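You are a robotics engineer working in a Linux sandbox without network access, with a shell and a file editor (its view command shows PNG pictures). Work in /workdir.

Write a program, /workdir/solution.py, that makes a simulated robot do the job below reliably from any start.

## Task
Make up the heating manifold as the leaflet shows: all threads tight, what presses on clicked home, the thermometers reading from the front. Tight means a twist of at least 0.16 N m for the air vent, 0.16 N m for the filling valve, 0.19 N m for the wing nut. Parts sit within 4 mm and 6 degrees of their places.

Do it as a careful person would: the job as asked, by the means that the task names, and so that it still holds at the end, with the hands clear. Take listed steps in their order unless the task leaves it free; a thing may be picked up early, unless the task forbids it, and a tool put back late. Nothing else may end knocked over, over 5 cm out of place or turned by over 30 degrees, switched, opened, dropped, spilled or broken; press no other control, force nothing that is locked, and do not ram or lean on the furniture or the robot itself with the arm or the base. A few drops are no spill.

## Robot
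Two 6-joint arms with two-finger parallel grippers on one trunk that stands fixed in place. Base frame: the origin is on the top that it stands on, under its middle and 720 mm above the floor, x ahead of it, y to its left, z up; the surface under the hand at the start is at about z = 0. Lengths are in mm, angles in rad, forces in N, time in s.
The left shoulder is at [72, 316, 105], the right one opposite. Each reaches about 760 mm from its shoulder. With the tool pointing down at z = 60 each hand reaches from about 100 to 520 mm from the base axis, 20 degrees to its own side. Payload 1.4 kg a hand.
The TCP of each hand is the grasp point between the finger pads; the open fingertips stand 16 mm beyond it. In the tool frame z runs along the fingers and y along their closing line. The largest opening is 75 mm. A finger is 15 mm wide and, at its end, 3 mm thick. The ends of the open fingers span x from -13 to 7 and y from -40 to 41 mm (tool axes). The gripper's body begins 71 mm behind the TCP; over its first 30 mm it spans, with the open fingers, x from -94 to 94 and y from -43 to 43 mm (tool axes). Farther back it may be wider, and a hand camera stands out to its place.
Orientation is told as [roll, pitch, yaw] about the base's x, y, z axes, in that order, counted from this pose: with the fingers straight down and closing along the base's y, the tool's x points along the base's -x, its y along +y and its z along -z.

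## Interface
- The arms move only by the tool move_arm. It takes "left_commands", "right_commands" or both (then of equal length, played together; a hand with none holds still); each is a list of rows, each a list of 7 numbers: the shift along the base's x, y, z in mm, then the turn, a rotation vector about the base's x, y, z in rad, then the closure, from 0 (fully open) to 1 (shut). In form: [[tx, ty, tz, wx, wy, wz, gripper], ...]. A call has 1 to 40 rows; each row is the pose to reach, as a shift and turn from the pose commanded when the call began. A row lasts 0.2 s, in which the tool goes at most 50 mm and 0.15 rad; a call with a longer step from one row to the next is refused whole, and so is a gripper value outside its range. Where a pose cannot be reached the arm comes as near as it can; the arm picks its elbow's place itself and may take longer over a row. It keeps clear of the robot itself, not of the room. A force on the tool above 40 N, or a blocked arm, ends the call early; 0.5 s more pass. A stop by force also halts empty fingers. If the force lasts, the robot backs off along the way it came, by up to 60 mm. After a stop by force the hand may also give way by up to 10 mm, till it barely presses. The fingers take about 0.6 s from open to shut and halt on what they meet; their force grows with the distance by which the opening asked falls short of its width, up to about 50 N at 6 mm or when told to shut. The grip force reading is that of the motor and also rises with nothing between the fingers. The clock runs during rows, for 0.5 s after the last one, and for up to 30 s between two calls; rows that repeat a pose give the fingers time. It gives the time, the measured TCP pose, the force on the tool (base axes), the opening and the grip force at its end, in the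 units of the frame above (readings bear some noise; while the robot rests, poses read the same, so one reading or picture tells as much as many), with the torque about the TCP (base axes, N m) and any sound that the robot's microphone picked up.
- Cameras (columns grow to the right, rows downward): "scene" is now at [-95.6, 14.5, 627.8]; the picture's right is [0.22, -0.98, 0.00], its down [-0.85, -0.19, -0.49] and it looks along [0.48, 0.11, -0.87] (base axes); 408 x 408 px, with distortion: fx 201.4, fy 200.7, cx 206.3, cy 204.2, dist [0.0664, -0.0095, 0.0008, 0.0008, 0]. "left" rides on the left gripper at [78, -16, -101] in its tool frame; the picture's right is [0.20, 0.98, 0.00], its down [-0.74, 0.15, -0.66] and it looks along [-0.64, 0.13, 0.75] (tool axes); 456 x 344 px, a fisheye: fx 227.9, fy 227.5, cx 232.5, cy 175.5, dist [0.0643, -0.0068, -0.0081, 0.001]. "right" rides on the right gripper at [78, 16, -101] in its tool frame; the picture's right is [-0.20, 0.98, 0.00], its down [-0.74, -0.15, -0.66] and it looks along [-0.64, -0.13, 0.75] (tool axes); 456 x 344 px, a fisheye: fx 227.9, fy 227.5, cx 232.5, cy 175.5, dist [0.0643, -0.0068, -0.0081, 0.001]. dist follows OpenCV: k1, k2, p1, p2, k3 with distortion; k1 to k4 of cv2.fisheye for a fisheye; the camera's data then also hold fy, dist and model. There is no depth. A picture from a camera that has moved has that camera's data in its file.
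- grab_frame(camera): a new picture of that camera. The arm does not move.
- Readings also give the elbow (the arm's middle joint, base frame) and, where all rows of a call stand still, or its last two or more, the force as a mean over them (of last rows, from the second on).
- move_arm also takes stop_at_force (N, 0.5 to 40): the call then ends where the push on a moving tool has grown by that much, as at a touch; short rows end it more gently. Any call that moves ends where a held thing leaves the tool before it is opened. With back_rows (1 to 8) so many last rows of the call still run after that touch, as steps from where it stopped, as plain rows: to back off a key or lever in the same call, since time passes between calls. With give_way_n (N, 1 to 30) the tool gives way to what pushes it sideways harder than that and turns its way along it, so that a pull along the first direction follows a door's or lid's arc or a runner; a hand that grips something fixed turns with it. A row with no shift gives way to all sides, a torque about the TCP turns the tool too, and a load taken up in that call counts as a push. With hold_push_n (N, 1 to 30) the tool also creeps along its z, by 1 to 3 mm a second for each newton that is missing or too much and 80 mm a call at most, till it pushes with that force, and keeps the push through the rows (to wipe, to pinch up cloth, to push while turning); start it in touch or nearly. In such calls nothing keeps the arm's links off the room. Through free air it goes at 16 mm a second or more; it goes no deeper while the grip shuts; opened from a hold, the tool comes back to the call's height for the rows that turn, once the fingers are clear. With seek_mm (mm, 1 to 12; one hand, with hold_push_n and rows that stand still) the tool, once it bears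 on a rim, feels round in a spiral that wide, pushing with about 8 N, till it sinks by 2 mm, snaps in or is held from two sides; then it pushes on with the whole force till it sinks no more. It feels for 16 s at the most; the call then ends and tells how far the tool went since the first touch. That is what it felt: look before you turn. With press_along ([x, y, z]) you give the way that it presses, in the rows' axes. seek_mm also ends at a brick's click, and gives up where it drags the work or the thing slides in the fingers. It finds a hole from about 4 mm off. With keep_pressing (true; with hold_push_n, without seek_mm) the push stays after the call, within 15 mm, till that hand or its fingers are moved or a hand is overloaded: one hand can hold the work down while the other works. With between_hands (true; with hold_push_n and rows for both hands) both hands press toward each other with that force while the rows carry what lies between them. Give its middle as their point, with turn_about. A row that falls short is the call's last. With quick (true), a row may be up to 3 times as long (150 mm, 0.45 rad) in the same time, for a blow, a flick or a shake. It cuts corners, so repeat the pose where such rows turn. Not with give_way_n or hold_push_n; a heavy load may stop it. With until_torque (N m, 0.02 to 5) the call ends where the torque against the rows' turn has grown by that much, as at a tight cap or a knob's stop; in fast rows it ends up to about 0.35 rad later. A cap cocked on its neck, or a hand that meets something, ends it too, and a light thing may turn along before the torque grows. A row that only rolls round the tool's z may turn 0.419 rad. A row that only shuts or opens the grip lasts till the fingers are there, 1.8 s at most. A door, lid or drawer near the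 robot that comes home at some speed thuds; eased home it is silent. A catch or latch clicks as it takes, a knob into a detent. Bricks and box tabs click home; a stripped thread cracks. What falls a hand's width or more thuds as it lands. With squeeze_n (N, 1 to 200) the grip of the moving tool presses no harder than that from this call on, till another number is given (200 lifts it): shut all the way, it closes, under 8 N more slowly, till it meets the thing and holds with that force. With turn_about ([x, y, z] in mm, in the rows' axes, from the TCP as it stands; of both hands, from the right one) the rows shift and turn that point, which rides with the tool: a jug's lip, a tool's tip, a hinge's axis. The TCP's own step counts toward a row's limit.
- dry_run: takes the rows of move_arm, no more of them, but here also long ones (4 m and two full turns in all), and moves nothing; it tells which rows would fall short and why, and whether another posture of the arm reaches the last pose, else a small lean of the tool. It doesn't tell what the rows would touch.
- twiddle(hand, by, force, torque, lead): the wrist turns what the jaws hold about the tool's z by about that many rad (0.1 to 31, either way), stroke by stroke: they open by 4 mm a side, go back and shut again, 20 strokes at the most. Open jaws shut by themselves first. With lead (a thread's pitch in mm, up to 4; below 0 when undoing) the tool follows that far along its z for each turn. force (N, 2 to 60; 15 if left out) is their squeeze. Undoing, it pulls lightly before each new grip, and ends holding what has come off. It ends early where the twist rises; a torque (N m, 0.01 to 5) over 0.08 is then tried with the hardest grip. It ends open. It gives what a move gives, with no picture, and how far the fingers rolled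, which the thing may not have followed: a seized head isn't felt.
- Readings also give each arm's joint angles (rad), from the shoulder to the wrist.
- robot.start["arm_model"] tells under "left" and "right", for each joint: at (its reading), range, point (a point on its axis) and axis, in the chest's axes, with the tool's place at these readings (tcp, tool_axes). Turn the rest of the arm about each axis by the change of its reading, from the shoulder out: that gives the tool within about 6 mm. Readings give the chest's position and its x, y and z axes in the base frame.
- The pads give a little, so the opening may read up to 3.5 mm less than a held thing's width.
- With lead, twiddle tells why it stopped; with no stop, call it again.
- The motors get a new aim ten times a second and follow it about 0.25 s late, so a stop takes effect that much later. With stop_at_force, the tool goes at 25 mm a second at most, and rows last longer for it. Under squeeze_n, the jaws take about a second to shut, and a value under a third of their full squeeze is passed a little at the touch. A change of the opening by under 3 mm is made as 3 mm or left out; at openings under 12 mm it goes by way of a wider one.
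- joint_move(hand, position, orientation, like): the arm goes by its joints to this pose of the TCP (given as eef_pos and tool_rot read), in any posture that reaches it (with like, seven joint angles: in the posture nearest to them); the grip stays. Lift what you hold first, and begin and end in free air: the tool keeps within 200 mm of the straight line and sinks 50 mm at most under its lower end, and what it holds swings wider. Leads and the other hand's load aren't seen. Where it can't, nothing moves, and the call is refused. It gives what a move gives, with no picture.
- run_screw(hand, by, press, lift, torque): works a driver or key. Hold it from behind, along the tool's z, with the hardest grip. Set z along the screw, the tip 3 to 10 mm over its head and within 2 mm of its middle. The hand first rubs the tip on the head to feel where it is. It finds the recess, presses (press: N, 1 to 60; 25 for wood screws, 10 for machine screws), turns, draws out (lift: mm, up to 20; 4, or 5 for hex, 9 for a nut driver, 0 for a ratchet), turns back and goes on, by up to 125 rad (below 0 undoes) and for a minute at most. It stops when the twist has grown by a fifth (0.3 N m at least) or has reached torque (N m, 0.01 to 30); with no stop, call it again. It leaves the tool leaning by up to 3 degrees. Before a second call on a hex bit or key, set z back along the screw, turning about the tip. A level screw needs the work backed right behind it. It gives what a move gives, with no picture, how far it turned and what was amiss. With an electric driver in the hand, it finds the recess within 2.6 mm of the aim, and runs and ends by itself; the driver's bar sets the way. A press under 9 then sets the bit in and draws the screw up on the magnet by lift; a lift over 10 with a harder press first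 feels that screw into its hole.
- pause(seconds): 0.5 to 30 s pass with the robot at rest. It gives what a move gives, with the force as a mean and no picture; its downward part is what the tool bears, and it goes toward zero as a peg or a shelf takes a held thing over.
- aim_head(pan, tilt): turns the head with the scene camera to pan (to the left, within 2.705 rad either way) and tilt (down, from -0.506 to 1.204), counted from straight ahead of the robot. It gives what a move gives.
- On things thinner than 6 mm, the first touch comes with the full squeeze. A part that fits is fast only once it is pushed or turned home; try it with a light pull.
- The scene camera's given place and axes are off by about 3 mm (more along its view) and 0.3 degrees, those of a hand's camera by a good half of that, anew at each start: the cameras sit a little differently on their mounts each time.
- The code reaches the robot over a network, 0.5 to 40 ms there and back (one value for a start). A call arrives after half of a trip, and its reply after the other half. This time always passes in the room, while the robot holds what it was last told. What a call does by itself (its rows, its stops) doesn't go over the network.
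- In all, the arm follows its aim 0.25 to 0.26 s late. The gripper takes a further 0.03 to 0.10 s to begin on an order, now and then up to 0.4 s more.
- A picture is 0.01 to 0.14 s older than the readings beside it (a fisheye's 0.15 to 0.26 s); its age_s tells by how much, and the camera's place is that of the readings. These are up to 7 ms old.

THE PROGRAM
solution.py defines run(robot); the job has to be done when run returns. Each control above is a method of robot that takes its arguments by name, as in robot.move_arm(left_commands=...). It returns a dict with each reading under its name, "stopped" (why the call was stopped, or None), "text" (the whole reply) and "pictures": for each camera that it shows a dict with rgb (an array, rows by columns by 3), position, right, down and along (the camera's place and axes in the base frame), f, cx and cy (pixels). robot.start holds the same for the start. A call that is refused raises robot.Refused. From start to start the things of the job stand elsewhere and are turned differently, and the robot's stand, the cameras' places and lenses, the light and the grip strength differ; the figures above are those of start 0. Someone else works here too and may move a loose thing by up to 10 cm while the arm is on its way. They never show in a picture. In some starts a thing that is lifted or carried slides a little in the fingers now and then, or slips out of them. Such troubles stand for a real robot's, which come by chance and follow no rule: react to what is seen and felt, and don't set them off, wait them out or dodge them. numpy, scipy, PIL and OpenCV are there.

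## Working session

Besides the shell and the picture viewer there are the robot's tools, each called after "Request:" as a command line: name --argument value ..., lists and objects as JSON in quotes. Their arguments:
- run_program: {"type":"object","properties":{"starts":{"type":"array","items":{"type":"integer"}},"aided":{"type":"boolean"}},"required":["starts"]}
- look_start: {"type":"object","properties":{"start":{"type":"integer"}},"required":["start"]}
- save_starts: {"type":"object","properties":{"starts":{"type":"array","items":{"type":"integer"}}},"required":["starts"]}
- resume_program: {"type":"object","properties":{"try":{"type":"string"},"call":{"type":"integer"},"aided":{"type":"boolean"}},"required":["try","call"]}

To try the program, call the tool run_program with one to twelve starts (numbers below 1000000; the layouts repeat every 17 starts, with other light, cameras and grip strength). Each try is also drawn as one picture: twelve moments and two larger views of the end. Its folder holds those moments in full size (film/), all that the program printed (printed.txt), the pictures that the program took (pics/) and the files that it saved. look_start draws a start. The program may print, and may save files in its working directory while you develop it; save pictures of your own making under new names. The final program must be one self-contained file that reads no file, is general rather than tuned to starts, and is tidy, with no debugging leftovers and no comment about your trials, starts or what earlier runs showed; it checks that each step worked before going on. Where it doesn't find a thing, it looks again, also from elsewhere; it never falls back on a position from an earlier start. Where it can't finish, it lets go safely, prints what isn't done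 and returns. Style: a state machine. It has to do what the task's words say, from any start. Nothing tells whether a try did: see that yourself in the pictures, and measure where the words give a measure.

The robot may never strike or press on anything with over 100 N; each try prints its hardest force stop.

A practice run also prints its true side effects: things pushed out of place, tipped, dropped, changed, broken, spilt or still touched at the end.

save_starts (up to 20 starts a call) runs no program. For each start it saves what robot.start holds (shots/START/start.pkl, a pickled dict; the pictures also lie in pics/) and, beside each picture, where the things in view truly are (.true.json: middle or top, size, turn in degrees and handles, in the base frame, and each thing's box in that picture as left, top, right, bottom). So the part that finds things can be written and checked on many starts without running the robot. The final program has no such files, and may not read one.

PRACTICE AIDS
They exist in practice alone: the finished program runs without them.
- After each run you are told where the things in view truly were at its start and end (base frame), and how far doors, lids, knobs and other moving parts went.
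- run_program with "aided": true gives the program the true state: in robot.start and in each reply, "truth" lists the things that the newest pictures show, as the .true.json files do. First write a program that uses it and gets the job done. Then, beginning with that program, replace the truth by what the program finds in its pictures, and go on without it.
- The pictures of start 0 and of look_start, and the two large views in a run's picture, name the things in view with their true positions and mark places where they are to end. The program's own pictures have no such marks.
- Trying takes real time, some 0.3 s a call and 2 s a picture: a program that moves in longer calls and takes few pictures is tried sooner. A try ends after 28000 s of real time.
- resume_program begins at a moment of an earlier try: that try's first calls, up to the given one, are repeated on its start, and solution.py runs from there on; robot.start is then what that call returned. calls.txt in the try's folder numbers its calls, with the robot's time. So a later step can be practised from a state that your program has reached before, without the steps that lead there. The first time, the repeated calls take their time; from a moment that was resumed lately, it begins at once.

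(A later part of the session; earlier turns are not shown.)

```bash
cd /workdir && cat src/i_bench.py src/j_hands.py
```

```text
# -------------------------------------------------------------------------------------------- the job


def say(*words):
    print(*words, flush=True)


class Bench:
    """Getting to know the bench: where the plate, the leaflet and the parts are, and how the arms' readings err."""

    def __init__(self, robot):
        self.robot = robot
        self.arms = [Arm(robot, hand) for hand in SIDE]
        self.room = Room(self.arms)
        self.planner, self.calibration = Planner(self.room), Calibration(self.arms)
        self.plate = Shape(plate_solids(), 4)
        self.sample = {}

    def travel(self, arm, goal, opening=None, beyond=()):
        """Takes the arm to a posture by a clear path."""
        for other in self.arms:
            if other is not arm and np.abs(other.q - PARKED).max() > 0.2:
                self.park(other)
        arm.anchor()
        path = self.planner.route(arm, goal, max(arm.opening if opening is None else opening, arm.width * bool(arm.load)), beyond)
        if path is None:
            raise Trouble(f'the {arm.hand} arm has no clear way')
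        arm.follow(path, opening)

    def hover(self, arm, T, height, opening=None):
        """Takes the tool to this height over T; a place that can't be come at is barred from further plans."""
        q = arm.joints(T)
        try:
            self.travel(arm, arm.raised(q, [height])[0], opening, [q])
        except Trouble:
            self.planner.barred.append((arm, q))
            raise

    def park(self, arm):
        arm.anchor()
        path = self.planner.route(arm, PARKED, arm.width)
        arm.follow(path or self.way_up(arm) + [PARKED], rest=0)

    @staticmethod
    def way_up(arm):
        """A way straight up and back from wherever the arm is, to above everything."""
        path = list(column(arm, arm.tool(), [40, 90]))
        return path + [np.r_[path[-1][0], PARKED[1:5], path[-1][5]]]

    def clear_the_view(self):
        for arm in self.arms:
            arm.anchor()
            arm.follow(self.way_up(arm) + [PARKED], OPEN, rest=0)

    def head_sweep(self, pan):
        self.robot.aim_head(pan=pan, tilt=1.0)
        self.robot.pause(seconds=0.5)
        return Sweep(Picture(self.robot.grab_frame(camera='scene')['pictures']['scene']), self.room.bodies())

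    def find_fixture(self, sweep, shape, key, colour, wanted, spread, spans):
        camera = inverse(sweep.picture.pose)
        guesses = sweep.guesses(shape.skin(600), np.eye(4), key, colour, np.arange(-0.4, 0.41, 0.05), wanted, 8, 4, 30)
        fits = [fit_edges(sweep.picture, shape, camera @ T, information(spread, camera[:3, :3]), spans=spans) for T in guesses]
        fit = max(fits, key=lambda fit: fit.support * fit.count, default=None)
        if fit is None or fit.support < 0.7:
            return None
        T = sweep.picture.pose @ fit.pose
        return Body(shape, shift(*T[:2, 3]) @ spin(EZ, heading(T[:3, 0])))

    def find_fixtures(self):
        """Finds the plate, the leaflet and the bars with the head's camera."""
        room = self.room
        for pan in (0.0, 0.5, -0.5, 0.25, -0.25):
            sweep = self.head_sweep(pan)
            room.plate = room.plate or self.find_fixture(sweep, self.plate, (-BAR_X, 60, PLATE_TOP), BLUE, room.on_bench,
                                                         [15, 15, 2, 0.005, 0.005, 0.1], (5, 3, 2, 1.5))
            room.leaflet = room.leaflet or self.find_fixture(sweep, LEAFLET, (10, 0, 17), WHITE, room.on_bench,
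                                                             [25, 25, 2, 0.005, 0.02, 0.1], (10, 7, 5, 3, 2))
            if room.plate and room.leaflet:
                sweep.hide(in_camera(sweep.picture, room.bodies()))
                for kind in self.missing(['red bar', 'blue bar']):
                    room.add(sweep.parts(kind, room.on_bench, room.bodies(), 2)[:1])
                if not self.missing(['red bar', 'blue bar']):
                    return
        if not (room.plate and room.leaflet):
            raise Trouble('the plate or the leaflet is not to be seen')

    def missing(self, names=KINDS, merit=0.2):
        return [KINDS[name] for name in names
                if sum(part.kind.name == name and part.merit > merit for part in self.room.parts) < KINDS[name].count]

    def tour(self, arm, postures):
        """Pictures from these postures, taken in a short round; those that can't be reached are left out."""
        postures = list(postures)
        while postures:
            k = int(np.argmin([(np.abs(q - arm.q) * (2.5, 2, 2, 1, 1, 1)).max() for q in postures]))
            try:
                self.travel(arm, postures.pop(k), OPEN)
            except Trouble:
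                continue
            yield arm.look()

    def free_views(self, arm, postures):
        return self.room.clearance(arm, postures, OPEN) > 18

    def calibrate(self, arm):
        """Looks at the plate from several sides and fits the error of the arm's readings to what is seen."""
        room, pictures, found = self.room, [], 0
        self.sample[arm] = arm.look()
        points = apply(room.plate.pose, [(x, y, PLATE_TOP) for x in (-70, 0, 70) for y in (-110, 0, 110)])
        postures, sight = self.planner.viewpoints(arm, self.sample[arm], points)
        postures = postures[np.argsort(-sight.sum(1))[:160]]
        weights = np.array([2, 2, 2, 1, 1, 0.7])
        for picture in self.tour(arm, spread_out(postures[self.free_views(arm, postures)] * weights, 7) / weights):
            pictures.append(picture)
            found += self.sight_plate(picture, wide=found < 3)
        if found < 3:
            raise Trouble(f'the {arm.hand} camera does not make out the plate')
        arm.find_mount(pictures)
        self.recalibrate()
        return pictures

    def sight_plate(self, picture, wide):
        """Adds a sighting of the plate to the calibration; wide allows for a camera pose that is still rough."""
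        room = self.room
        picture.update()
        T = inverse(picture.pose) @ room.plate.pose
        starts = [spin(axis, 0.06) @ T for axis in (EX, -EX, EY, -EY)] * wide + [T]
        others = picture.hand + in_camera(picture, room.bodies(room.plate)) * (not wide)
        fits = [fit_edges(picture, self.plate, S, information([20] * 3 + [0.1] * 3), others, anchor=T,
                          spans=(20, 14, 10, 6, 4, 2.5, 2)) for S in starts]
        fit = max(fits, key=lambda fit: fit.count)
        if fit.support < 0.7 or fit.count < 120:
            return False
        self.calibration.sightings.append((picture, fit))
        self.recalibrate()
        return True

    def recalibrate(self):
        """Refits the arms' errors to all that they have seen so far, and moves the parts to suit."""
        self.calibration.landmarks = [(apply(part.rest, part.kind.middle)[2], part.views)
                                      for part in self.room.parts if len(part.views) > 1]
        self.calibration.solve(self.room.plate.pose)
        for part in self.room.parts:
            if part.picture is not None and part.picture.arm is not None:
                part.picture.update()
                part.pose = part.picture.pose @ part.fit.pose
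                part.pose = part.settled(part.picture.pose[:3, 3])

    def cells(self):
        """A grid of points over the part of the bench on which loose parts may lie."""
        p = np.array([(x, y, 15.0) for x in range(90, 760, 40) for y in range(-700, 701, 40)])
        return p[self.room.on_bench(p) & (self.room.plate.shape.distance(apply(inverse(self.room.plate.pose), p)) > 10)]

    def scan(self, arm, points, kinds, wanted, enough=lambda: False, most=9):
        """Looks at these points from as few postures as will do, and takes in the parts seen."""
        postures, sight = self.planner.viewpoints(arm, self.sample[arm], points)
        sight *= self.planner.random.uniform(0.8, 1, (len(sight), 1))
        chosen, seen = [], np.zeros(len(points))
        while len(chosen) < most:
            gain = np.maximum(sight - seen, 0).sum(1)
            k = int(np.argmax(gain))
            if gain[k] < max(0.3, 0.012 * len(points)):
                break
            if self.free_views(arm, postures[k:k + 1])[0]:
                chosen.append(postures[k])
                seen = np.maximum(seen, np.minimum(1.4 * sight[k], 1))
            sight[k] = 0
        for picture in self.tour(arm, chosen):
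            self.take_in(picture, kinds, wanted)
            if enough():
                return

    def take_in(self, picture, kinds, wanted):
        """Adds the parts of these kinds that the picture shows to what is known."""
        picture.update()
        room, eye = self.room, picture.pose[:3, 3]
        fixed = [body for body in room.bodies() if body.kind is None or body.kind not in kinds or body.place is not None]
        sweep = Sweep(picture, fixed)
        for kind in kinds:
            found = sweep.parts(kind, lambda p: wanted(p) & (np.linalg.norm(p - eye, axis=1) < 450), fixed, kind.count + 1)
            room.add(found)
            sure = [part for part in found if part.merit > 0.45 and part in room.parts]
            fixed = fixed + sure
            sweep.hide(in_camera(picture, sure))
        self.recalibrate()

    def survey(self, arm, kinds):
        cells = self.cells()
        cells = cells[cells[:, 1] * SIDE[arm.hand] < 30]
        for picture in self.calibrate(arm):
            self.take_in(picture, kinds, self.room.on_bench)
        self.scan(arm, cells, kinds, self.room.on_bench)


# ------------------------------------------------------------------------------------- handling parts

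PAD = np.array([0.0, 0.0, 8.0])
GRASP_SLACK, REST_SLACK = np.array([1.8, 1.8, 2, 0.06, 0.06, 0.05]), np.array([4, 4, 2, 0.03, 0.03, 0.1])
WIDE_SPANS, NARROW_SPANS = (14, 9, 6, 4, 2.5, 2), (6, 4, 2.5, 2)


class Handling(Bench):
    """Taking parts up and setting them down, guided by the hand's camera."""

    def remeasure(self, part, sweep, spans=WIDE_SPANS):
        """Fits a loose part anew where it is thought to lie; says whether it is there, or may be, being hidden."""
        picture = sweep.picture
        others = picture.hand + in_camera(picture, self.room.bodies(part))
        found = sweep.measure(part.kind, part.pose, others, spans)
        colour, shown = colour_share(picture, part.kind, found.fit.pose, others)
        log('   remeasure', part.kind.name, 'col', colour, 'shown', shown, 'sup', found.fit.support, 'n', found.fit.count, 'moved', difference(found.pose, part.pose))
        if found.fit.support * colour > 0.3 and found.fit.count > 14:
            part.pose = found.pose
            return True
        return shown < 0.45

    def locate(self, part, picture):
        """Measures a loose part and its neighbours in a picture from close by."""
        room, sweep = self.room, Sweep(picture, [])
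        for other in room.bodies(part):
            if other.kind is not None and other.place is None and length(other.middle - part.middle) < 110:
                self.remeasure(other, sweep, (9, 6, 4, 2.5, 2))
        if not self.remeasure(part, sweep):
            others = room.bodies(part)
            found = Sweep(picture, others).parts(part.kind, lambda p: np.linalg.norm(p - part.middle, axis=1) < 140, others, 3)
            if not found or found[0].merit < 0.2:
                room.parts.remove(part)
                raise Trouble(f'the {part.kind.name} is not where it was')
            part.pose = found[0].pose

    def pick(self, part, move):
        arm, kind = move.arm, part.kind
        grasps, width = kind.grasps[kind.family == kind.family[move.number]], kind.widths[move.number]
        planned = part.pose @ kind.grasps[move.number]

        def nearest_grasp():
            return min(grasps, key=lambda G: length((part.pose @ G - planned)[:3, :3]))

        self.hover(arm, planned, HOVER, move.opening)
        self.locate(part, arm.look())
        goal = part.pose @ nearest_grasp()
        if length(difference(goal, planned) / np.repeat([16, 0.3], 3)) > 1:
            raise Trouble(f'the {kind.name} lies otherwise than thought')
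        arm.approach(goal, PAD, GRASP_SLACK, 7)
        self.remeasure(part, Sweep(arm.look(), []), NARROW_SPANS)
        grip = nearest_grasp()
        goal = part.pose @ grip
        miss = arm.steer(goal, PAD, GRASP_SLACK)
        above = arm.lower(apply(goal, PAD)[2], PAD)
        off = difference(inverse(arm.tool()) @ goal, np.eye(4))
        arm.grip(0)
        log('  grip', kind.name, 'miss', miss, 'above', above, 'off', off, 'width', arm.width, 'of', width, arm.reply[arm.hand + '_grasp_force'])
        if not (4 if kind.loose[move.number] else width - 6) < arm.width < width + 4:
            part.failures.append((arm.hand, goal))
            arm.grip(move.opening)
            arm.rise(HOVER)
            raise Trouble(f'the fingers did not close on the {kind.name} as they should')
        part.picture, part.views = None, []
        arm.load, arm.held = part, shift(off[0], 0, off[2]) @ spin(EY, off[4]) @ inverse(grip)
        arm.rise(HOVER)
        log('  lifted: force', arm.reply[arm.hand + '_mean force'], 'aim-q', arm.aim - arm.q)
        self.measure_hold(arm, arm.look())

    def measure_hold(self, arm, picture):
        """Measures how the load sits in the fingers, allowing that it has slid; says whether it was made out."""
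        kind, to_camera = arm.load.kind, inverse(arm.mount)
        others = picture.hand + in_camera(picture, self.room.bodies())

        def fitted(T, give, spans):
            lever = apply(to_camera, PAD) - T[:3, 3]
            prior = information([give, 0.5, give, 0.012, give / 35, 0.012], to_camera[:3, :3], lever)
            return fit_edges(picture, kind.shape, T, prior, others, spans=spans)

        fit = fitted(to_camera @ arm.held, 1.5, (10, 7, 4, 2.5, 2))
        if fit.support < 0.65:
            slides = [shift(x, 0, z) @ shift(*PAD) @ spin(EY, turn) @ shift(*-PAD)
                      for turn in (0, -0.3, 0.3) for x in (0, -8, 8) for z in (-6, 0, 7, 14, 21, 28)]
            fits = sorted((fitted(to_camera @ slide @ arm.held, 6, (14, 9, 5)) for slide in slides), key=lambda f: -f.count)
            fits = [fit] + [fitted(f.pose, 3, (7, 4, 2.5, 2)) for f in fits[:6]]
            fit = max(fits, key=lambda f: f.support ** 2 * f.count * (1.3 if f is fit else 1))
        log('   hold', kind.name, 'sup', fit.support, 'n', fit.count, 'moved', difference(arm.mount @ fit.pose, arm.held), 'sd', np.sqrt(np.diag(fit.cov)), 'w', arm.width)
        if fit.support > 0.5:
            arm.held = arm.mount @ fit.pose
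        return fit.support > 0.5

    def carry(self, arm, move, height):
        """Takes the load to above the best of the move's targets, and gives that."""
        for _ in range(4):
            target, _ = self.planner.placing(arm, arm.load, move.targets, inverse(arm.held), arm.width, move.final)
            if target is None:
                break
            try:
                self.hover(arm, target @ inverse(arm.held), height)
                return target
            except Trouble:
                pass
        raise Trouble(f'there is no room to set the {arm.load.kind.name} down')

    def let_go(self, arm, T):
        """Opens the fingers on a part that rests at T, and leaves it."""
        part, spare = arm.load, 16
        arm.load, part.pose = None, T
        arm.grip(arm.width + spare)
        arm.rise(HOVER)

    def set_down(self, arm, move):
        part = arm.load
        target = self.carry(arm, move, 30)
        self.measure_hold(arm, arm.look())
        goal, point = target @ inverse(arm.held), arm.held[:3, 3]
        arm.approach(goal, point, REST_SLACK, 8)
        miss = arm.steer(goal, point, REST_SLACK)
        above = arm.lower(target[2, 3] - apply(target, part.kind.shape.corners)[:, 2].min() - 3, point)
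        log('  set down', part.kind.name, 'miss', miss, 'above', above, 'force', arm.reply[arm.hand + '_mean force'])
        part.pose = arm.tool() @ arm.held
        self.let_go(arm, part.settled(part.middle + EZ))
        part.failures = []
        self.locate(part, arm.look())


class Joining(Handling):
    """Fitting parts to the manifold."""

    def sight_manifold(self, picture, base):
        """Where the plate, or the bar base on it, is in the picture; the pose is in the frame of the arm's readings."""
        room, arm = self.room, picture.arm
        fitted = [part for part in room.bodies() if part.kind is not None and part.place is not None]
        shape = Shape([solid for body in [room.plate] + fitted
                       for solid in moved(body.shape.solids, inverse(room.plate.pose) @ body.pose)], 4)
        hand = picture.hand + ([] if arm.load is None else [(arm.load.shape, inverse(arm.mount) @ arm.held)])
        others = hand + in_camera(picture, [body for body in room.bodies(room.plate) if body not in fitted])
        T = inverse(picture.pose) @ room.plate.pose
        starts = [T] + [T @ shift(*step) for step in np.vstack([np.eye(3), -np.eye(3)]) * 7]
        prior = information([5] * 3 + [0.015] * 3, lever=-T[:3, 3])
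        fit = fit_widely(picture, shape, starts, prior, others, WIDE_SPANS, T)
        log('   manifold sup', fit.support, 'n', fit.count, 'off', difference(picture.pose @ fit.pose, room.plate.pose))
        if fit.support < 0.5 or fit.count < 40:
            raise Trouble('the manifold cannot be made out')
        T = fit.pose @ inverse(room.plate.pose) @ base.pose
        if base is not room.plate:
            around = hand + [(body.shape, T @ inverse(base.pose) @ body.pose) for body in room.bodies(base)]
            prior = information([1.5, 1.5, 0.4, 0.002, 0.01, 0.006], T[:3, :3])
            fit = fit_edges(picture, base.shape, T, prior, around, spans=(4, 2.5, 2))
            log('   base sup', fit.support, 'n', fit.count, 'off', difference(inverse(T) @ fit.pose, np.eye(4)))
            T = fit.pose if fit.support > 0.5 else T
        return picture.pose @ T

    def sight_seat(self, arm, base, target):
        """Takes a picture; gives the load's seat in the frame of the arm's readings."""
        picture = arm.look()
        self.measure_hold(arm, picture)
        seat = self.sight_manifold(picture, base) @ inverse(base.pose) @ target
        log('   SEEN part-seat', difference(arm.tool() @ arm.held, seat))
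        return seat

    def offer(self, arm, move, base):
        """Brings the load over its seat and lowers it on; gives the target and the seat as seen."""
        kind = arm.load.kind
        target = self.carry(arm, move, kind.entry + 22)
        seat = self.sight_seat(arm, base, target)
        slack = np.array([0.5, 0.5, 2, 0.025, 0.025, 0.15 if len(kind.turns) > 2 else 0.008])
        arm.approach(shift(z=kind.entry - 1) @ seat @ inverse(arm.held), arm.held[:3, 3], slack, 9)
        seat = self.sight_seat(arm, base, target)
        point = arm.held[:3, 3]
        miss = arm.steer(shift(z=kind.entry - 1) @ seat @ inverse(arm.held), point, slack)
        log('  steered', miss)
        above = arm.lower(seat[2, 3] - 2, point)
        log('  lowered', difference(arm.tool() @ arm.held, seat), 'force', arm.reply[arm.hand + '_mean force'])
        return target, self.sight_seat(arm, base, target)

    def measure_seated(self, part, picture, base):
        """Measures a part that has been left on the manifold; gives how far it is off its place."""
        room = self.room
        seen = self.sight_manifold(picture, base) @ inverse(base.pose)
        others = picture.hand + [(body.shape, inverse(picture.pose) @ seen @ body.pose) for body in room.bodies(part)]
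        T = inverse(picture.pose) @ seen @ part.pose
        fit = fit_edges(picture, part.shape, T, information([3, 3, 3, 0.05, 0.05, 0.05]), others, spans=(8, 5, 3, 2, 2))
        T = inverse(seen) @ picture.pose @ fit.pose
        log('   seated', part.kind.name, 'sup', fit.support, 'n', fit.count, 'in plate', difference(inverse(room.plate.pose) @ T, np.eye(4)))
        return T
```

```bash
cd /workdir && cat dev/x_b.py dev/logger.py dev/fake.py dev/mk.sh
```

```text
import re
def fetch(b, name, goal):
    for _ in range(7):
        parts = [p for p in b.room.parts if p.kind.name == name and p.place is None and p.merit > .2] or [p for p in b.room.parts if p.kind.name == name and p.place is None]
        plans = [(m.cost, k, m) for k, m in enumerate(b.planner.plan(p, goal) for p in parts[:2]) if m]
        c, k, m = min(plans); part = parts[k]
        log('PLAN', name, part.middle, m.arm.hand, 'cost', c, 'final', m.final, 'tilt', angle_between((part.pose @ part.kind.grasps[m.number])[:3, 2], -EZ))
        try: b.pick(part, m); part.pose = m.arm.tool() @ m.arm.held
        except Trouble as e: log('TROUBLE', e); continue
        if m.final: return part, m
        try: b.set_down(m.arm, m)
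        except Trouble as e:
            log('TROUBLE', e)
            if m.arm.load: raise
def state(arm, seat): return difference(arm.tool() @ arm.held, seat), 'F', arm.reply.get(arm.hand + '_mean force', arm.force), 'M', arm.reply[arm.hand + '_moment'], 'w', arm.width
def x_press(b, arm, base, target, seat, top=32):
    point = arm.held[:3, 3]; q = arm.q
    for f in range(4, top + 1, 4):
        snd = arm.send([arm.aim_for(q, 0) + arm.lead(q, -f * EZ, point)], rest=3); log('   press', f, *state(arm, seat))
        if 'heard' in snd: break
    q = arm.q - FLEX * arm.torques(arm.q, -f * EZ, point)
    arm.send([arm.aim_for(q, 0) + arm.lead(q, -g * EZ, point) for g in np.linspace(f, 0, 5)], rest=3); log('   eased', *state(arm, seat))
    return b.sight_seat(arm, base, target)
def x_seek(b, arm, base, target, seat):
    for k in range(2):
        up = (arm.tool() @ arm.held - seat)[2, 3]
        if up < {'wing nut': 10, 'red bar': 6, 'blue bar': 6}.get(arm.load.kind.name, 5) or k and arm.load.kind.joint == 'screw': break
        t = _ROB['t']; arm.feel(10, 4 + k); log('   SEEK', _ROB['t'] - t, *state(arm, seat)); seat = b.sight_seat(arm, base, target)
    return seat
ANG = np.arange(0, -4.45, -.1); SPINS = np.array([spin(EZ, a) for a in ANG])
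def strokes(arm, T, grips):
    q = arm.joints((T @ SPINS)[None] @ grips[:, None])
    ok = (leeway(q) > .06) & (q[..., 2] > .5) & (np.abs(np.diff(q, axis=1, prepend=q[:, :1])).max(2) < .4)
    return np.cumprod(ok, 1).sum(1), q
def x_turn(b, arm, base, target, seat, most):
    part = arm.load; kind = part.kind; nut = kind.name == 'wing nut'; width = arm.width; total = 0
    T = arm.tool() @ arm.held; T0 = shift(*T[:3, 3]) @ spin(EZ, heading(T[:3, 0])); grip = inverse(T0) @ arm.tool(); T = T0
    usable = ~kind.loose & (kind.grasps[:, 2, 2] < -.85) & (kind.widths == kind.widths[0])
    for s in range(most):
        count, Q = strokes(arm, T, grip[None]); n = min(count[0], 33 if nut else 99) - 1; Q = Q[0]
        point = apply(inverse(grip), 10 * EZ); rec = []; stop = False; i = 0
        low = (T - seat)[2, 3] < 4 or not nut
        while i < n:
            j = min(n, i + (3 if low else 8)); way = np.tanh(np.diff(Q[i:j + 1], axis=0) / .004)
            snd = arm.send([arm.aim_for(q, w) + arm.lead(q, -(6 if s < 2 else 2) * EZ, point) for q, w in zip(Q[i + 1:j + 1], way)], rest=1)
            i = j; d = difference(arm.tool(), T @ SPINS[i] @ grip); rec.append((d[5] * 1000, arm.reply[arm.hand + '_moment'][2] * 100))
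            if d[5] > .06 or 'heard' in snd:
                log('   TIGHT?', total + .1 * i, d, 'M', arm.reply[arm.hand + '_moment'], 'w', arm.width); stop = True; break
        total += .1 * i
        log('   stroke %d to %.1f' % (s, total), d if n > 0 else '', 'lag/M', ' '.join('%d/%d' % r for r in rec), 'w', arm.width)
        if stop:
            for extra in np.arange(1, 5) * .06:
                q = arm.joints(T @ spin(EZ, ANG[i] - extra) @ grip)
                if leeway(q) < .03: break
                arm.send([arm.aim_for(q, way[-1])], rest=2); log('     more', extra, difference(arm.tool(), T @ SPINS[i] @ grip), 'M', arm.reply[arm.hand + '_moment'], 'w', arm.width)
            arm.send([arm.aim_for(arm.q, 0)], rest=2); arm.send([arm.aim_for(arm.q, 0)], rest=2)
        seat = b.sight_seat(arm, base, target)
        if stop or s == most - 1: break
        now = arm.tool() @ arm.held; before = T @ SPINS[i]; T = shift(*T0[:2, 3], now[2, 3]) @ spin(EZ, heading(now[:3, 0])); old = inverse(T) @ before @ grip
        arm.load = None; arm.grip(width + 18)
        grips = kind.grasps[usable]; count, Q = strokes(arm, T, grips)
        k = np.argmax(np.minimum(count, 33 if nut else 38) - 30 * (1 + grips[:, 2, 2]) - 8 * np.ptp(Q[:, :25, :3], axis=1).sum(1)); grip = grips[k]
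        back = (heading(grip[:3, 1]) - heading(old[:3, 1]) + .8) % (2 * pi) - .8; rest = difference(spin(EZ, -back) @ grip, old)
        path = arm.joints(np.array([T @ spin(EZ, t * back) @ nudged(old, t * rest) for t in np.linspace(0, 1, 12)[1:]]))
        arm.follow(path); miss = arm.steer(T @ grip, PAD, np.array([2, 2, 2, .06, .06, .06]), 3)
        arm.grip(0); arm.load = part; arm.held = inverse(arm.tool()) @ T; width = arm.width
        log('   regrip back %.2f tilt %.2f' % (back, math.acos(-grip[2, 2])), difference(arm.tool(), T @ grip), 'w', arm.width)
def probe(b):
    arm = b.arms[0]; T0 = forward(arm.hand, arm.aim)
    lines = [((260, -300, z), (100, -300, z), a) for z in (25, 80) for a in (0, 1.5, -1.5)] + [((260, -60, z), (60, -40, z), a) for z in (25, 90) for a in (1.2, 2.8, -.2)] + [((330, 100, 30), (150, 150, 30), a) for a in (1.2, 2.8, -.2)]
    for p, e, a in lines:
        Ts = [pose(np.array(p) + (0, 0, 40), rotation(a * EZ) @ TOOL_DOWN)] + [pose(x, rotation(a * EZ) @ TOOL_DOWN) for x in np.linspace(p, e, 33)]
        try: txt = b.robot._r.dry_run(right_commands=[[*map(float, difference(T, T0)), 0.3] for T in Ts])['text']
        except Exception as x: log('probe refused', x); continue
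        _ROB['n'] += 1
        log('PROBE', p, e, a, txt[:260].replace('\n', ' '))
def run(robot):
    b = begin(robot); room = b.room; P = room.plate.pose
    for a in b.arms: b.park(a)
    if abs(P[1, 3]) < 60: probe(b)
    def bar(c): return next(p for p in room.parts if p.kind.name == c + ' bar')
    steps = [('red bar', None, (BAR_X, 0, 19)), ('blue bar', None, (-BAR_X, 0, 19)), ('clamp', None, (0, -120, 44)), ('filling valve', 'blue', (0, -160, 42)),
             ('flow meter', 'red', (0, 75, 39)), ('red thermometer', 'red', (0, 160, 42)), ('air vent', 'red', (0, -160, 42)), ('wing nut', None, (0, -120, 61))]
    for k, (name, on, at) in enumerate(steps):
        if k < b.done: continue
        base = bar(on) if on else room.plate
        try:
            part, m = fetch(b, name, base.pose @ shift(*at)); arm = m.arm
            target, seat = b.offer(arm, m, base)
            seat = x_seek(b, arm, base, target, seat)
            if part.kind.joint == 'press': seat = x_press(b, arm, base, target, seat)
            if part.kind.joint == 'lay': x_press(b, arm, base, target, seat, 8)
            if part.kind.joint == 'screw': x_turn(b, arm, base, target, seat, 36 if name == 'wing nut' else 12)
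            b.let_go(arm, target); part.place = at
            T = b.measure_seated(part, arm.look(), base)
            if 'bar' in name: part.pose = shift(T[0, 3], T[1, 3], 19) @ spin(EZ, heading(T[:3, 0]))
        except Exception:
            log(traceback.format_exc())
            for a in b.arms:
                if a.load: b.let_go(a, a.tool() @ a.held)
        b.done = k + 1; b.planner.barred = []; checkpoint(b)
    for a in b.arms: b.park(a)


# ---- development logging
import pickle, time, io, base64, zlib, traceback
np.set_printoptions(precision=3, suppress=True, linewidth=200)
_LOG = open('log.txt', 'w'); _PICS = []; _T0 = time.time(); _ROB = {}
def _fmt(x):
    if isinstance(x, (list, tuple)) and len(x) and all(isinstance(v, (int, float)) for v in x): x = np.array(x, float)
    if isinstance(x, np.ndarray) and x.ndim == 1:
        if len(x) == 6 and np.abs(x[:3]).max() > 0.2: return '[%.1f %.1f %.1f|%.3f %.3f %.3f]' % tuple(x)
        return '[' + ' '.join('%.3g' % round(v, 3) for v in x) + ']'
    return '%.3g' % round(x, 3) if isinstance(x, float) else str(x)
def log(*a):
    _LOG.write('%4.0f %3d ' % (_ROB.get('t', 0), _ROB.get('n', 0)) + ' '.join(map(_fmt, a)) + '\n'); _LOG.flush()
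class Spy:
    def __init__(s, r): s._r = r; s.start = r.start; s.Refused = r.Refused; s.f = open('calls.pkl', 'wb')
    def __getattr__(s, k):
        def call(**kw):
            o = getattr(s._r, k)(**kw); _ROB['n'] = _ROB.get('n', 0) + 1; _ROB['t'] = o.get('t', _ROB.get('t', 0))
            if k == 'grab_frame': _ROB['pic'] = o['pictures'][kw['camera']]
            else:
                pickle.dump((_ROB['n'], k, kw, {a: b for a, b in o.items() if a != 'pictures'}), s.f); s.f.flush()
                odd = [l for l in o['text'].split('\n') if l and not l.startswith(('t:', 'left_', 'right_', 'chest', 'head pan', 'left joints allow', 'right joints allow', 'every row', 'stops so far'))]
                if odd: log('    !', k, ' / '.join(odd)[:400])
            return o
        return call
_look = Arm.look; _PF = open('pics.pkl', 'wb')
def look(self):
    p = _look(self); d = dict(_ROB['pic']); d['rgb'] = cv2.imencode('.jpg', d['rgb'][..., ::-1], [cv2.IMWRITE_JPEG_QUALITY, 97, cv2.IMWRITE_JPEG_SAMPLING_FACTOR, cv2.IMWRITE_JPEG_SAMPLING_FACTOR_444])[1]
    pickle.dump(dict(n=_ROB['n'], data=d, pose=p.pose, mount=self.mount, width=self.width, hand=self.hand, q=self.slackened(), held=self.held, load=self.load and self.load.kind.name, state=_ROB['dump']() if 'dump' in _ROB else None), _PF); _PF.flush()
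    return p
Arm.look = look
def dump(b):
    r = b.room
    return dict(plate=r.plate and r.plate.pose, leaflet=r.leaflet and r.leaflet.pose, parts=[(p.kind.name, p.pose, p.merit, p.place, any(p is a.load for a in b.arms)) for p in r.parts],
                arms=[(a.error, a.mount, a.sense, a.q) for a in b.arms])
def checkpoint(b):
    class P(pickle.Pickler):
        def persistent_id(s, o):
            if isinstance(o, type) and globals().get(o.__name__) is o: return ('g', o.__name__)
            if isinstance(o, Kind): return ('k', o.name)
            if isinstance(o, Spy): return ('r', 0)
            if isinstance(o, Planner): return ('p', 0)
            if isinstance(o, Shape):
                if o is LEAFLET: return ('g', 'LEAFLET')
                for k in KINDS.values():
                    if k.shape is o: return ('s', k.name)
            if isinstance(o, np.ndarray) and o.ndim == 3 and o.size > 1e5: return ('z', o.shape)
    f = io.BytesIO(); P(f).dump((b, _ROB['n'])); open('ck_%04d.bin' % _ROB['n'], 'wb').write(zlib.compress(f.getvalue())); log('checkpoint', _ROB['n'])
def restore(robot, blob):
    class U(pickle.Unpickler):
        def persistent_load(s, i):
            t, v = i
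            return globals()[v] if t == 'g' else KINDS[v] if t == 'k' else KINDS[v].shape if t == 's' else robot if t == 'r' else np.broadcast_to(np.float32(0), v) if t == 'z' else None
    b, _ROB['n'] = U(io.BytesIO(zlib.decompress(base64.b64decode(blob)))).load(); b.planner = Planner(b.room); _ROB['dump'] = lambda: dump(b)
    return b
CK = None
def begin(robot):
    if CK: return restore(Spy(robot), CK)
    b = Joining(Spy(robot)); _ROB['dump'] = lambda: dump(b)
    b.clear_the_view(); b.find_fixtures()
    for arm in b.arms: b.survey(arm, list(KINDS.values()))
    b.room.keep_best(); pickle.dump(dump(b), open('state.pkl', 'wb')); log('missing', [k.name for k in b.missing()]); b.done = 0; checkpoint(b)
    return b
"""offline stand-in robot: python3 dev/fake.py START [program]"""
import sys,os,pickle,json,glob,time
sys.path.insert(0,'/workdir/dev')
from tk import *
COL={WOOD:(205,172,140),RED:(190,35,30),BLUE:(40,80,200),BRASS:(200,160,60),WHITE:(235,235,235),DARK:(45,45,48),STEEL:(185,185,188),GREY:(150,150,152),HAND:(35,35,35),HOLE:(120,120,120),ANY:(170,170,170)}
NAMES={'red-ended bar':'red bar','blue-ended bar':'blue bar'}
def layout(st):
    f=f'/workdir/v/layouts.pkl'
    L=pickle.load(open(f,'rb')) if os.path.exists(f) else {}
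    if st%17 in L: return L[st%17]
    from crops import truth
    parts=[]
    for t in truth(st):
        n=NAMES.get(t['name'],t['name'])
        if n not in KINDS: continue
        k=KINDS[n];rest=k.rests[1] if len(k.rests)>1 and abs(t['centre'][2]-k.middle[2])>1.9 or n=='wing nut' else k.rests[0]
        m=apply(rest,k.middle);parts.append((n,shift(t['centre'][0],t['centre'][1])@spin(EZ,np.radians(t['yaw']+90*('bar' in n or 'unit' in n or 'clamp' in n)))@shift(-m[0],-m[1])@rest))
    y={0:55,1:-46,4:-150}[st%17]
    return dict(plate=shift(402,y),leaflet=shift(605,y-20),parts=parts)
class Thing:
    def __init__(s,n,T): s.kind=KINDS[n];s.shape=s.kind.shape;s.pose=T;s.hand=None;s.fixed=False
class Fake:
    class Refused(Exception): pass
    def __init__(s,st):
        s.rng=np.random.default_rng(st);s.s0=pickle.load(open(f'/workdir/shots/{st%17}/start.pkl','rb'));L=layout(st)
        s.things=[Thing(*p[:2]) for p in L['parts']];s.plate=L['plate'];s.fixed=[(Shape(plate_solids()),L['plate']),(LEAFLET,L['leaflet'])]
        s.t=0;s.pan=0.222;s.arm={}
        for h in SIDE:
            a=Arm(type('R',(),dict(start=s.s0)),h);a.error=USUAL_ERROR+np.r_[s.rng.normal(size=6),np.random.default_rng(st).normal(size=9)]*ERROR_SPREAD*.6
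            a.nominal=a.mount;a.mount=nudged(a.mount,s.rng.normal(size=6)*[1.5,1.5,1.5,.002,.002,.002]);a.cmd=forward(h,a.q);a.moment=np.zeros(3);s.arm[h]=a
        s.rays={};s.start=s.reply();s.start['pictures']=s.s0['pictures'];s.clock=time.process_time()
    def reply(s,stopped=None,text=''):
        o=dict(stopped=stopped,text=text,t=s.t)
        for h,a in s.arm.items():
            T=forward(h,a.q);o.update({h+'_eef_pos':T[:3,3].round(1),h+'_tool_rot':np.round(roll_pitch_yaw(T),3),h+'_width':a.width,h+'_force':s.rng.normal(size=3)*.5,h+'_mean force':s.rng.normal(size=3)*.2,h+'_moment':a.moment,h+'_grasp_force':20.0*any(t.hand==h for t in s.things)})
        s.clock=time.process_time();return o
    def think(s): s.t+=min(30,time.process_time()-s.clock)
    def step(s,h,T):
        a=s.arm[h];aim=backward(h,T)
        if leeway(aim)<0: return 'falls short'
        fr=FRICTION+s.rng.normal(size=6)*.003;q=np.clip(a.q,aim-fr,aim+fr);q=np.where(np.abs(aim-a.aim)>1e-3,q,a.q);a.aim=aim
        a.sense=np.clip(a.sense+(q-a.q)/PLAY,-1,1);a.q=q;a.cmd=T;tool=a.tool()
        for t in s.things:
            if t.hand==h: t.pose=tool@t.held
        P=hand_balls(h,round(a.width));p=apply(tool,P[:,:3]);g=(p[:,2]-P[:,3]).min();w='table'
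        for sh,B,n in [(*f,'fixture') for f in s.fixed]+[(t.shape,t.pose,t.kind.name) for t in s.things if t.hand!=h]:
            d=(sh.distance(apply(inverse(B),p),40)-P[:,3]).min()
            if d<g: g,w=d,n
        if g<-1.5: print('   FAKE: %s hand %.1f into %s at t=%.0f'%(h,g,w,s.t))
    def grip(s,h,w):
        a=s.arm[h];tool=a.tool();mine=[t for t in s.things if t.hand==h]
        if mine:
            t=mine[0]
            if w>a.width+1: t.hand=None;a.width=w;s.release(t)
            return
        if w<a.width:
            for t in s.things:
                p=apply(inverse(tool)@t.pose,t.shape.skin(3000)[0]) if length(t.pose[:3,3]-tool[:3,3])<220 else np.zeros((0,3))
                p=p[(p[:,2]<14)&(p[:,2]>-20)&(p[:,0]<7)&(p[:,0]>-3-(14-p[:,2]))&(np.abs(p[:,1])<a.width/2+2)]
                if len(p) and np.ptp(p[:,1])>w:
                    off=(p[:,1].max()+p[:,1].min())/2*(not t.fixed);t.held=shift(y=-off)@inverse(tool)@t.pose;t.hand=h;a.width=np.ptp(p[:,1])-1.5
                    print('   FAKE: took',t.kind.name,'off %.1f'%off);return
        a.width=w
    def release(s,t):
        P=inverse(s.plate)@t.pose;print('   FAKE: let go',t.kind.name,'at',P[:3,3].round(1),'tilt %.2f'%angle_between(P[:3,2],EZ),'yaw %.2f'%heading(P[:3,0]))
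        if abs(P[0,3]-25)<120 and abs(P[1,3])<175: t.fixed=True;return
        if t.pose[2,2]>.9: t.pose=shift(*t.pose[:2,3])@spin(EZ,heading(t.pose[:3,0]))
        else: t.pose[2,3]-=apply(t.pose,t.shape.corners)[:,2].min()
    def move_arm(s,left_commands=None,right_commands=None,**kw):
        s.think();text=''
        for h,rows in (('left',left_commands),('right',right_commands)):
            if rows is None: continue
            rows=np.array(rows,float);assert 1<=len(rows)<=40 and rows[:,6].min()>=0 and rows[:,6].max()<=1
            T0=s.arm[h].cmd;Ts=[T0]+[nudged(T0,r[:6]) for r in rows]
            for A,B in zip(Ts,Ts[1:]):
                d=difference(A,B);assert length(d[:3])<=50 and (length(d[3:])<=.15 or angle_between(A[:3,2],B[:3,2])<.01 and length(d[3:])<=.419),d
            for T,r in zip(Ts[1:],rows):
                s.t+=.2;text=s.step(h,T) or '';s.grip(h,OPEN*(1-r[6]))
                if text: print('   FAKE:',text);break
        s.t+=.5;return s.reply(None,text)
    def dry_run(s,**kw): return dict(text='every row is in reach')
    def joint_move(s,hand,position,orientation,like=None):
        s.think();s.step(hand,reported_pose({hand+'_eef_pos':position,hand+'_tool_rot':orientation},hand));s.t+=1;return s.reply()
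    def pause(s,seconds): s.think();s.t+=seconds;return s.reply()
    def aim_head(s,pan,tilt): s.think();s.pan=pan;s.t+=1;return s.reply()
    def grab_frame(s,camera):
        s.think();d=dict(s.s0['pictures'][camera]);bodies=s.fixed+[(t.shape,t.pose) for t in s.things]
        if camera=='scene':
            C=told=spin(EZ,s.pan-s.s0['head pan, tilt'][0])@Picture(d).pose
        else:
            a=s.arm[camera];C=a.tool()@a.mount;told=forward(camera,a.q)@a.nominal;bodies=bodies+[(hand_shape(round(a.width)),a.tool())]
        if camera not in s.rays:
            p=Picture(d);s.rays[camera]=p.rays(np.stack(np.meshgrid(*[np.arange(n) for n in p.size]),-1).reshape(-1,2))
        rays=s.rays[camera];depth=np.full(len(rays),np.inf);col=np.full(len(rays),WOOD)
        for sh,T in bodies:
            B=inverse(C)@T;c=apply(B,(sh.low+sh.high)/2);r=length(sh.high-sh.low)/2
            i=np.nonzero((c@c-np.maximum(rays@c,0)**2<r*r))[0]
            dd,cc=first_hit([(sh,B)],rays[i]);m=dd<depth[i];depth[i[m]]=dd[m];col[i[m]]=cc[m]
        im=np.array([COL[k] for k in range(ANY+1)],np.float32)[col].reshape(d['rgb'].shape)
        d.update(rgb=np.clip(cv2.GaussianBlur(im,(0,0),.7)+s.rng.normal(size=im.shape)*2,0,255).astype(np.uint8),position=told[:3,3],right=told[:3,0],down=told[:3,1],along=told[:3,2])
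        s.clock=time.process_time();return dict(pictures={camera:d})
if __name__=='__main__':
    import runpy
    st=int(sys.argv[1]);os.makedirs(f'/workdir/v/f{st}',exist_ok=True);os.chdir(f'/workdir/v/f{st}')
    R=Fake(st);runpy.run_path(sys.argv[2] if len(sys.argv)>2 else '/workdir/solution.py')['run'](R)
    print('t',R.t)
    for h,a in R.arm.items(): print('true',h,a.error,a.mount[:3,3])
#!/bin/bash
# usage: mk.sh [extra dev files appended]
cd /workdir; cat src/*.py "$@" > solution.py
```

```bash
cd /workdir && cat src/d_vision.py src/e_kin.py
```

```text
# --------------------------------------------------------------------------------------------- vision


class Picture:
    """One camera picture with its lens model and, per pixel, how well it suits each colour."""

    def __init__(self, data):
        self.rgb = np.ascontiguousarray(data['rgb'], np.float32)
        self.fisheye = data.get('model') == 'fisheye'
        self.focal = np.array([data['f'], data.get('fy', data['f'])])
        self.middle = np.array([data['cx'], data['cy']])
        self.dist = np.r_[np.asarray(data.get('dist', []), float), np.zeros(5)]
        u, _, vt = np.linalg.svd(np.array([data['right'], data['down'], data['along']], float).T)
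        self.pose = pose(data['position'], u @ vt)
        self.size = np.array(self.rgb.shape[1::-1])
        self.hand, self.arm, self.q, self.opening = [], None, None, None
        self.suits = self._colours()

    def update(self):
        """For a hand's camera: takes its true pose, and that of the hand before it, from what is known of the arm."""
        self.pose = self.arm.tool(self.q) @ self.arm.mount
        self.hand = [(hand_shape(round(self.opening)), inverse(self.arm.mount))]

    def _colours(self):
        r, g, b = np.log(cv2.GaussianBlur(self.rgb, (0, 0), 0.6) + 8).transpose(2, 0, 1)
        u, v, light = r - g, b - g, (r + g + b) / 3
        wood = (u > 0.07) & (u < 0.32) & (v < -0.06) & (v > -0.36) & (light > 4.4) & (r < 5.55)
        usual = np.median(np.c_[u[wood], v[wood], light[wood]], 0) if wood.sum() > 1500 else (0.17, -0.17, 5.0)
        clipped, yellow = ramp(r, 5.53, 5.56), ramp(v / usual[1], 0.2, 0.5)
        u, v, level = u - usual[0] + 0.17, v - usual[1] - 0.17, usual[2]
        red = ramp(u + 0.35 * np.minimum(v, 0), 0.25, 0.45)
        blue = ramp(v - u, 0.35, 0.6)
        brass = ramp(-v, 0.33, 0.52) * (1 - red)
        plain = np.clip(1 - red - blue - brass, 0, 1)
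        warm, dim = np.maximum(ramp(u - v, 0.14, 0.27), clipped * yellow), ramp(level - light, 0.35, 0.7)
        neutral = plain * (1 - warm)
        suits = np.zeros(self.rgb.shape[:2] + (ANY + 1,), np.float32)
        for colour, value in ((WOOD, plain * warm), (RED, red), (BLUE, blue), (BRASS, brass), (STEEL, neutral),
                              (GREY, neutral), (WHITE, neutral * (1 - 0.6 * dim)), (HAND, plain * dim), (HOLE, 0.7),
                              (DARK, neutral * ramp(level - light, 0.1, 0.45))):
            suits[..., colour] = value
        return suits

    def pixels(self, p):
        """Pixels of points given in the camera's axes."""
        d, x, y, z = self.dist, p[..., 0], p[..., 1], p[..., 2]
        if self.fisheye:
            r = np.hypot(x, y) + 1e-9
            a = np.minimum(np.arctan2(r, z), 1.5)
            s = a * a
            k = a * (1 + s * (d[0] + s * (d[1] + s * (d[2] + s * d[3])))) / r
            x, y = x * k, y * k
        else:
            z = np.maximum(z, 0.45 * np.hypot(x, y))
            x, y = x / z, y / z
            s = x * x + y * y
            k = 1 + s * (d[0] + s * (d[1] + s * d[4]))
            x, y = (x * k + 2 * d[2] * x * y + d[3] * (s + 2 * x * x), y * k + d[2] * (s + 2 * y * y) + 2 * d[3] * x * y)
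        return np.stack([x, y], -1) * self.focal + self.middle

    def rays(self, uv):
        """Unit rays, in the camera's axes, through the given pixels."""
        goal = (np.asarray(uv, float) - self.middle) / self.focal
        guess = goal.copy()
        for _ in range(6):
            if self.fisheye:
                a = np.linalg.norm(guess, axis=-1, keepdims=True) + 1e-9
                ray = np.concatenate([guess * np.sin(a) / a, np.cos(a)], -1)
            else:
                ray = unit(np.concatenate([guess, np.ones_like(guess[..., :1])], -1))
            guess += 0.87 * (goal - (self.pixels(ray) - self.middle) / self.focal)
        return ray

    def inside(self, uv, rim=3):
        ok = np.all((uv > rim) & (uv < self.size - 1 - rim), -1)
        return ok & (np.linalg.norm(uv - self.size / 2, axis=-1) < 246 - rim) if self.fisheye else ok

    def suit(self, uv, colour):
        x, y = (np.clip(np.rint(uv[..., k]).astype(int), 0, self.size[k] - 1) for k in (0, 1))
        return self.suits[y, x, colour]

    def colour_at(self, uv):
        grid = np.ascontiguousarray(uv, np.float32)
        return cv2.remap(self.rgb, grid[..., 0], grid[..., 1], cv2.INTER_LINEAR, borderMode=cv2.BORDER_REPLICATE)


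def first_hit(bodies, rays):
    """Depth and colour of what each ray from the camera meets first; bodies are (shape, pose in the camera)."""
    depth, colour = np.full(len(rays), np.inf), np.full(len(rays), -1)
    for shape, T in bodies:
        d, solid = shape.cast(inverse(T)[:3, 3], rays @ T[:3, :3])
        nearer = d < depth
        depth[nearer], colour[nearer] = d[nearer], shape.colour[solid[nearer]]
    return depth, colour


def outline(picture, shape, T, others, ground):
    """The edge points of a shape at T (camera axes) that should show, with the colours inside and outside."""
    point, along, face_a, face_b, solid = shape.edges()
    sight = point - inverse(T)[:3, 3]
    a, b = (face_a * sight).sum(1), (face_b * sight).sum(1)
    index = np.nonzero(a * b < 0)[0]
    p = apply(T, point[index])
    uv = picture.pixels(p)
    tangent = picture.pixels(p + 0.2 * along[index] @ T[:3, :3].T) - uv
    normal = unit(tangent[:, ::-1] * (1, -1))
    outward = unit(np.cross(p, along[index] @ T[:3, :3].T))
    outward *= np.sign((outward * ((face_a + face_b)[index] @ T[:3, :3].T)).sum(1))[:, None]
    normal *= np.sign((normal * (picture.pixels(p + 0.2 * outward) - uv)).sum(1))[:, None]
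    reach = np.linalg.norm(p, axis=1)
    density = np.linalg.norm(tangent, axis=1) / 0.2 * shape.spacing
    keep = picture.inside(uv) & (density > 0.25)
    index, p, normal, outward, reach, density = (v[keep] for v in (index, p, normal, outward, reach, density))
    bodies, step = [(shape, T)] + others, outward * (reach / picture.focal[0])[:, None]
    depth, colour = first_hit(bodies, unit(np.concatenate([p - 0.3 * step, p + 0.6 * step, p - 2.2 * step, p + 2.2 * step])))
    depth, colour = depth.reshape(4, -1), colour.reshape(4, -1)
    own = shape.colour[solid[index]]
    colour[colour < 0] = ground
    keep = ((colour[0] == own) & (depth[0] > reach - 6) & (depth[1] > reach - 4) & (colour[1] != own)
            & (colour[2] == own) & (colour[3] == colour[1]) & (colour[1] != HAND))
    return index[keep], normal[keep], own[keep], colour[1][keep], np.minimum(density[keep] / 3, 1)


def find_edges(picture, uv, normal, inner, outer, span):
    """Along each normal, the offset (pixels) and quality of the colour step that suits the two colours best."""
    offsets = np.arange(-span - 2, span + 2.1, 0.5)
    line = uv[:, None] + offsets[None, :, None] * normal[:, None]
    side = (normal[:, ::-1] * (1, -1))[:, None]
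    rgb = (picture.colour_at(line - side) + picture.colour_at(line) + picture.colour_at(line + side)) / 3
    slope = np.linalg.norm(rgb[:, 4:] - rgb[:, :-4], axis=2) + np.linalg.norm(rgb[:, 3:-1] - rgb[:, 1:-3], axis=2)
    left, mid, right = slope[:, 1:-3], slope[:, 2:-2], slope[:, 3:-1]
    a, b = picture.suit(line, inner[:, None]), picture.suit(line, outer[:, None])
    evidence = np.clip(np.maximum(a[:, :-8] - a[:, 8:], b[:, 8:] - b[:, :-8]), 0, 1)
    evidence = (0.15 + evidence) * (0.3 + 0.7 * a[:, :-8]) / 1.15
    quality = (mid >= left) * (mid > right) * evidence * mid / (mid + 40)
    centres = offsets[4:-4]
    best = np.argmax(quality * np.exp(-0.5 * (centres / (0.7 * span)) ** 2), 1)
    rows = np.arange(len(uv))
    left, mid, right = left[rows, best], mid[rows, best], right[rows, best]
    fine = 0.25 * (right - left) / np.maximum(2 * mid - left - right, 1e-6)
    return centres[best] + np.clip(fine, -0.25, 0.25) + 0.15, quality[rows, best]


class Fit:
    """A fitted pose, its covariance, and the share of the model's edges that were found on it."""

    def __init__(self, T, cov, support, count):
        self.pose, self.cov, self.support, self.count = T, cov, support, count


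def fit_edges(picture, shape, T, prior, others=(), ground=WOOD, spans=(10, 6, 4, 2.5, 2), anchor=None, riders=()):
    """Fits the pose T (camera axes) of a shape to the picture's edges.

    prior is the information matrix of the step from anchor to the result. others stand still in the camera's
    axes and riders move with the shape; both only hide edges or lie behind them.
    """
    anchor = T if anchor is None else anchor
    fit = Fit(T, np.linalg.inv(prior), 0.0, 0)
    for span in spans:
        around = list(others) + [(s, T @ P) for s, P in riders]
        index, normal, inner, outer, density = outline(picture, shape, T, around, ground)
        if len(index) < 6:
            return Fit(T, fit.cov, 0.0, 0)
        point = shape.edges()[0][index]
        uv = picture.pixels(apply(T, point))
        offset, quality = find_edges(picture, uv, normal, inner, outer, span)
        found = uv + normal * offset[:, None]
        for scale in (0.6 * span, 0.4 * span, 0.25 * span, 0.25 * span):
            p = apply(T, point)
            uv = picture.pixels(p)
            miss = ((found - uv) * normal).sum(1)
            rate = np.stack([((picture.pixels(p + 0.1 * e) - uv) * normal).sum(1) / 0.1 for e in np.eye(3)], 1)
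            J = np.c_[rate, np.cross(p - T[:3, 3], rate)]
            weight = density * quality / (1 + (miss / scale) ** 2) ** 2 / max(0.5, 0.3 * span) ** 2
            cov = np.linalg.inv(J.T @ (J * weight[:, None]) + prior)
            T = nudged(T, cov @ (J.T @ (weight * miss) - prior @ difference(T, anchor)))
        good = (np.abs(miss) < 1.0) & (quality > 0.08)
        fit = Fit(T, cov, float(density @ good / density.sum()), float(density @ good))
        fit.edges = index, normal, found, quality * density, inner, outer
    return fit


def fit_widely(picture, shape, starts, prior, others, spans, anchor=None):
    """The best of the fits from several poses; the first is kept unless another is clearly better."""
    best = None
    for T in starts:
        fit = fit_edges(picture, shape, T, prior, others, spans=spans, anchor=anchor)
        if best is None or fit.support * fit.count > 1.15 * best.support * best.count:
            best = fit
        if best.support > 0.85 and best.count > 30:
            break
    return best


def information(spread, R=np.eye(3), lever=(0, 0, 0)):
    """Information matrix of a pose whose six spreads are given in the axes R, for the point lever from its origin."""
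    B = np.kron(np.eye(2), R.T)
    B[:3, 3:] = R.T @ np.cross(lever, np.eye(3))
    return B.T @ np.diag(1 / np.asarray(spread, float) ** 2) @ B


# ----------------------------------------------------------------------------------------- kinematics

LOWEST = np.array([-2.583, -1.535, 0.30, -1.535, 0.035, -2.059])
HIGHEST = np.array([3.019, 2.059, 3.054, 1.535, 3.106, 2.059])
UPPER_ARM, FOREARM, CRANK = 264.0, math.hypot(245, 60), math.atan2(60, 245)
WRIST, TOOL, TOOL_OFFSET, CHEST = 74.0, 166.2, 44.0, 105.1


def arm_base(hand):
    return np.array([60.0, -300.0 * SIDE[hand], CHEST])


def forward(hand, q, links=False):
    """Tool poses for joint angles (..., 6); with links, also shoulder, elbow and the two wrist centres."""
    side, q = SIDE[hand], np.moveaxis(np.asarray(q, float), -1, 0)[..., None]
    radial = np.cos(q[0]) * EX + np.sin(side * q[0]) * EY
    across = np.cos(q[0]) * EY - np.sin(side * q[0]) * EX

    def leaning(angle):
        return np.sin(angle) * radial + np.cos(angle) * EZ

    pitch, swing, roll = q[1] + q[2] + q[3], side * (pi / 2 - q[4]), side * q[5]
    shoulder = arm_base(hand) + 20 * radial
    elbow = shoulder + UPPER_ARM * leaning(q[1])
    knuckle = elbow + FOREARM * leaning(q[1] + q[2] - CRANK)
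    wrist = knuckle + WRIST * leaning(pitch)
    z, x = np.cos(swing) * leaning(pitch) + np.sin(swing) * across, leaning(pitch + pi / 2)
    x = np.cos(roll) * x + np.sin(roll) * np.cross(z, x)
    T = np.zeros(z.shape[:-1] + (4, 4))
    T[..., :3, :] = np.stack([x, np.cross(z, x), z, wrist + TOOL * z + TOOL_OFFSET * x], -1)
    T[..., 3, 3] = 1
    return (T, np.stack([shoulder, elbow, knuckle, wrist], -2)) if links else T


def backward(hand, T):
    """Joint angles for tool poses (..., 4, 4); a pose out of reach gives an elbow angle beyond its range."""
    side, x, z = SIDE[hand], T[..., :3, 0], T[..., :3, 2]
    w = T[..., :3, 3] - TOOL * z - TOOL_OFFSET * x - arm_base(hand)
    turn = np.arctan2(w[..., 1], w[..., 0])
    c, s = np.cos(turn), np.sin(turn)
    swing = np.arcsin(np.clip(c * z[..., 1] - s * z[..., 0], -1, 1))
    pitch = np.arctan2(c * z[..., 0] + s * z[..., 1], z[..., 2]) % (2 * pi)
    u, v = np.hypot(w[..., 0], w[..., 1]) - 20 - WRIST * np.sin(pitch), w[..., 2] - WRIST * np.cos(pitch)
    bend = np.arccos(np.clip((u * u + v * v - UPPER_ARM ** 2 - FOREARM ** 2) / (2 * UPPER_ARM * FOREARM), -1, 1))
    lift = np.arctan2(u, v) - np.arctan2(FOREARM * np.sin(bend), UPPER_ARM + FOREARM * np.cos(bend))
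    x0 = np.stack([np.cos(pitch) * c, np.cos(pitch) * s, -np.sin(pitch)], -1)
    roll = np.arctan2((x * np.cross(z, x0)).sum(-1), (x * x0).sum(-1))
    return np.stack([side * turn, lift, bend + CRANK, pitch - lift - bend - CRANK, pi / 2 - side * swing, side * roll], -1)


def leeway(q):
    """How far the nearest joint is from the end of its range."""
    return np.minimum(q - LOWEST, HIGHEST - q).min(-1)


def jacobian(hand, q):
    """Shift of the TCP and turn of the tool for a unit step of each joint."""
    T = forward(hand, q + np.vstack([np.zeros(6), np.eye(6) * 1e-5]))
    return np.array([difference(step, T[0]) for step in T[1:]]).T / 1e-5
```

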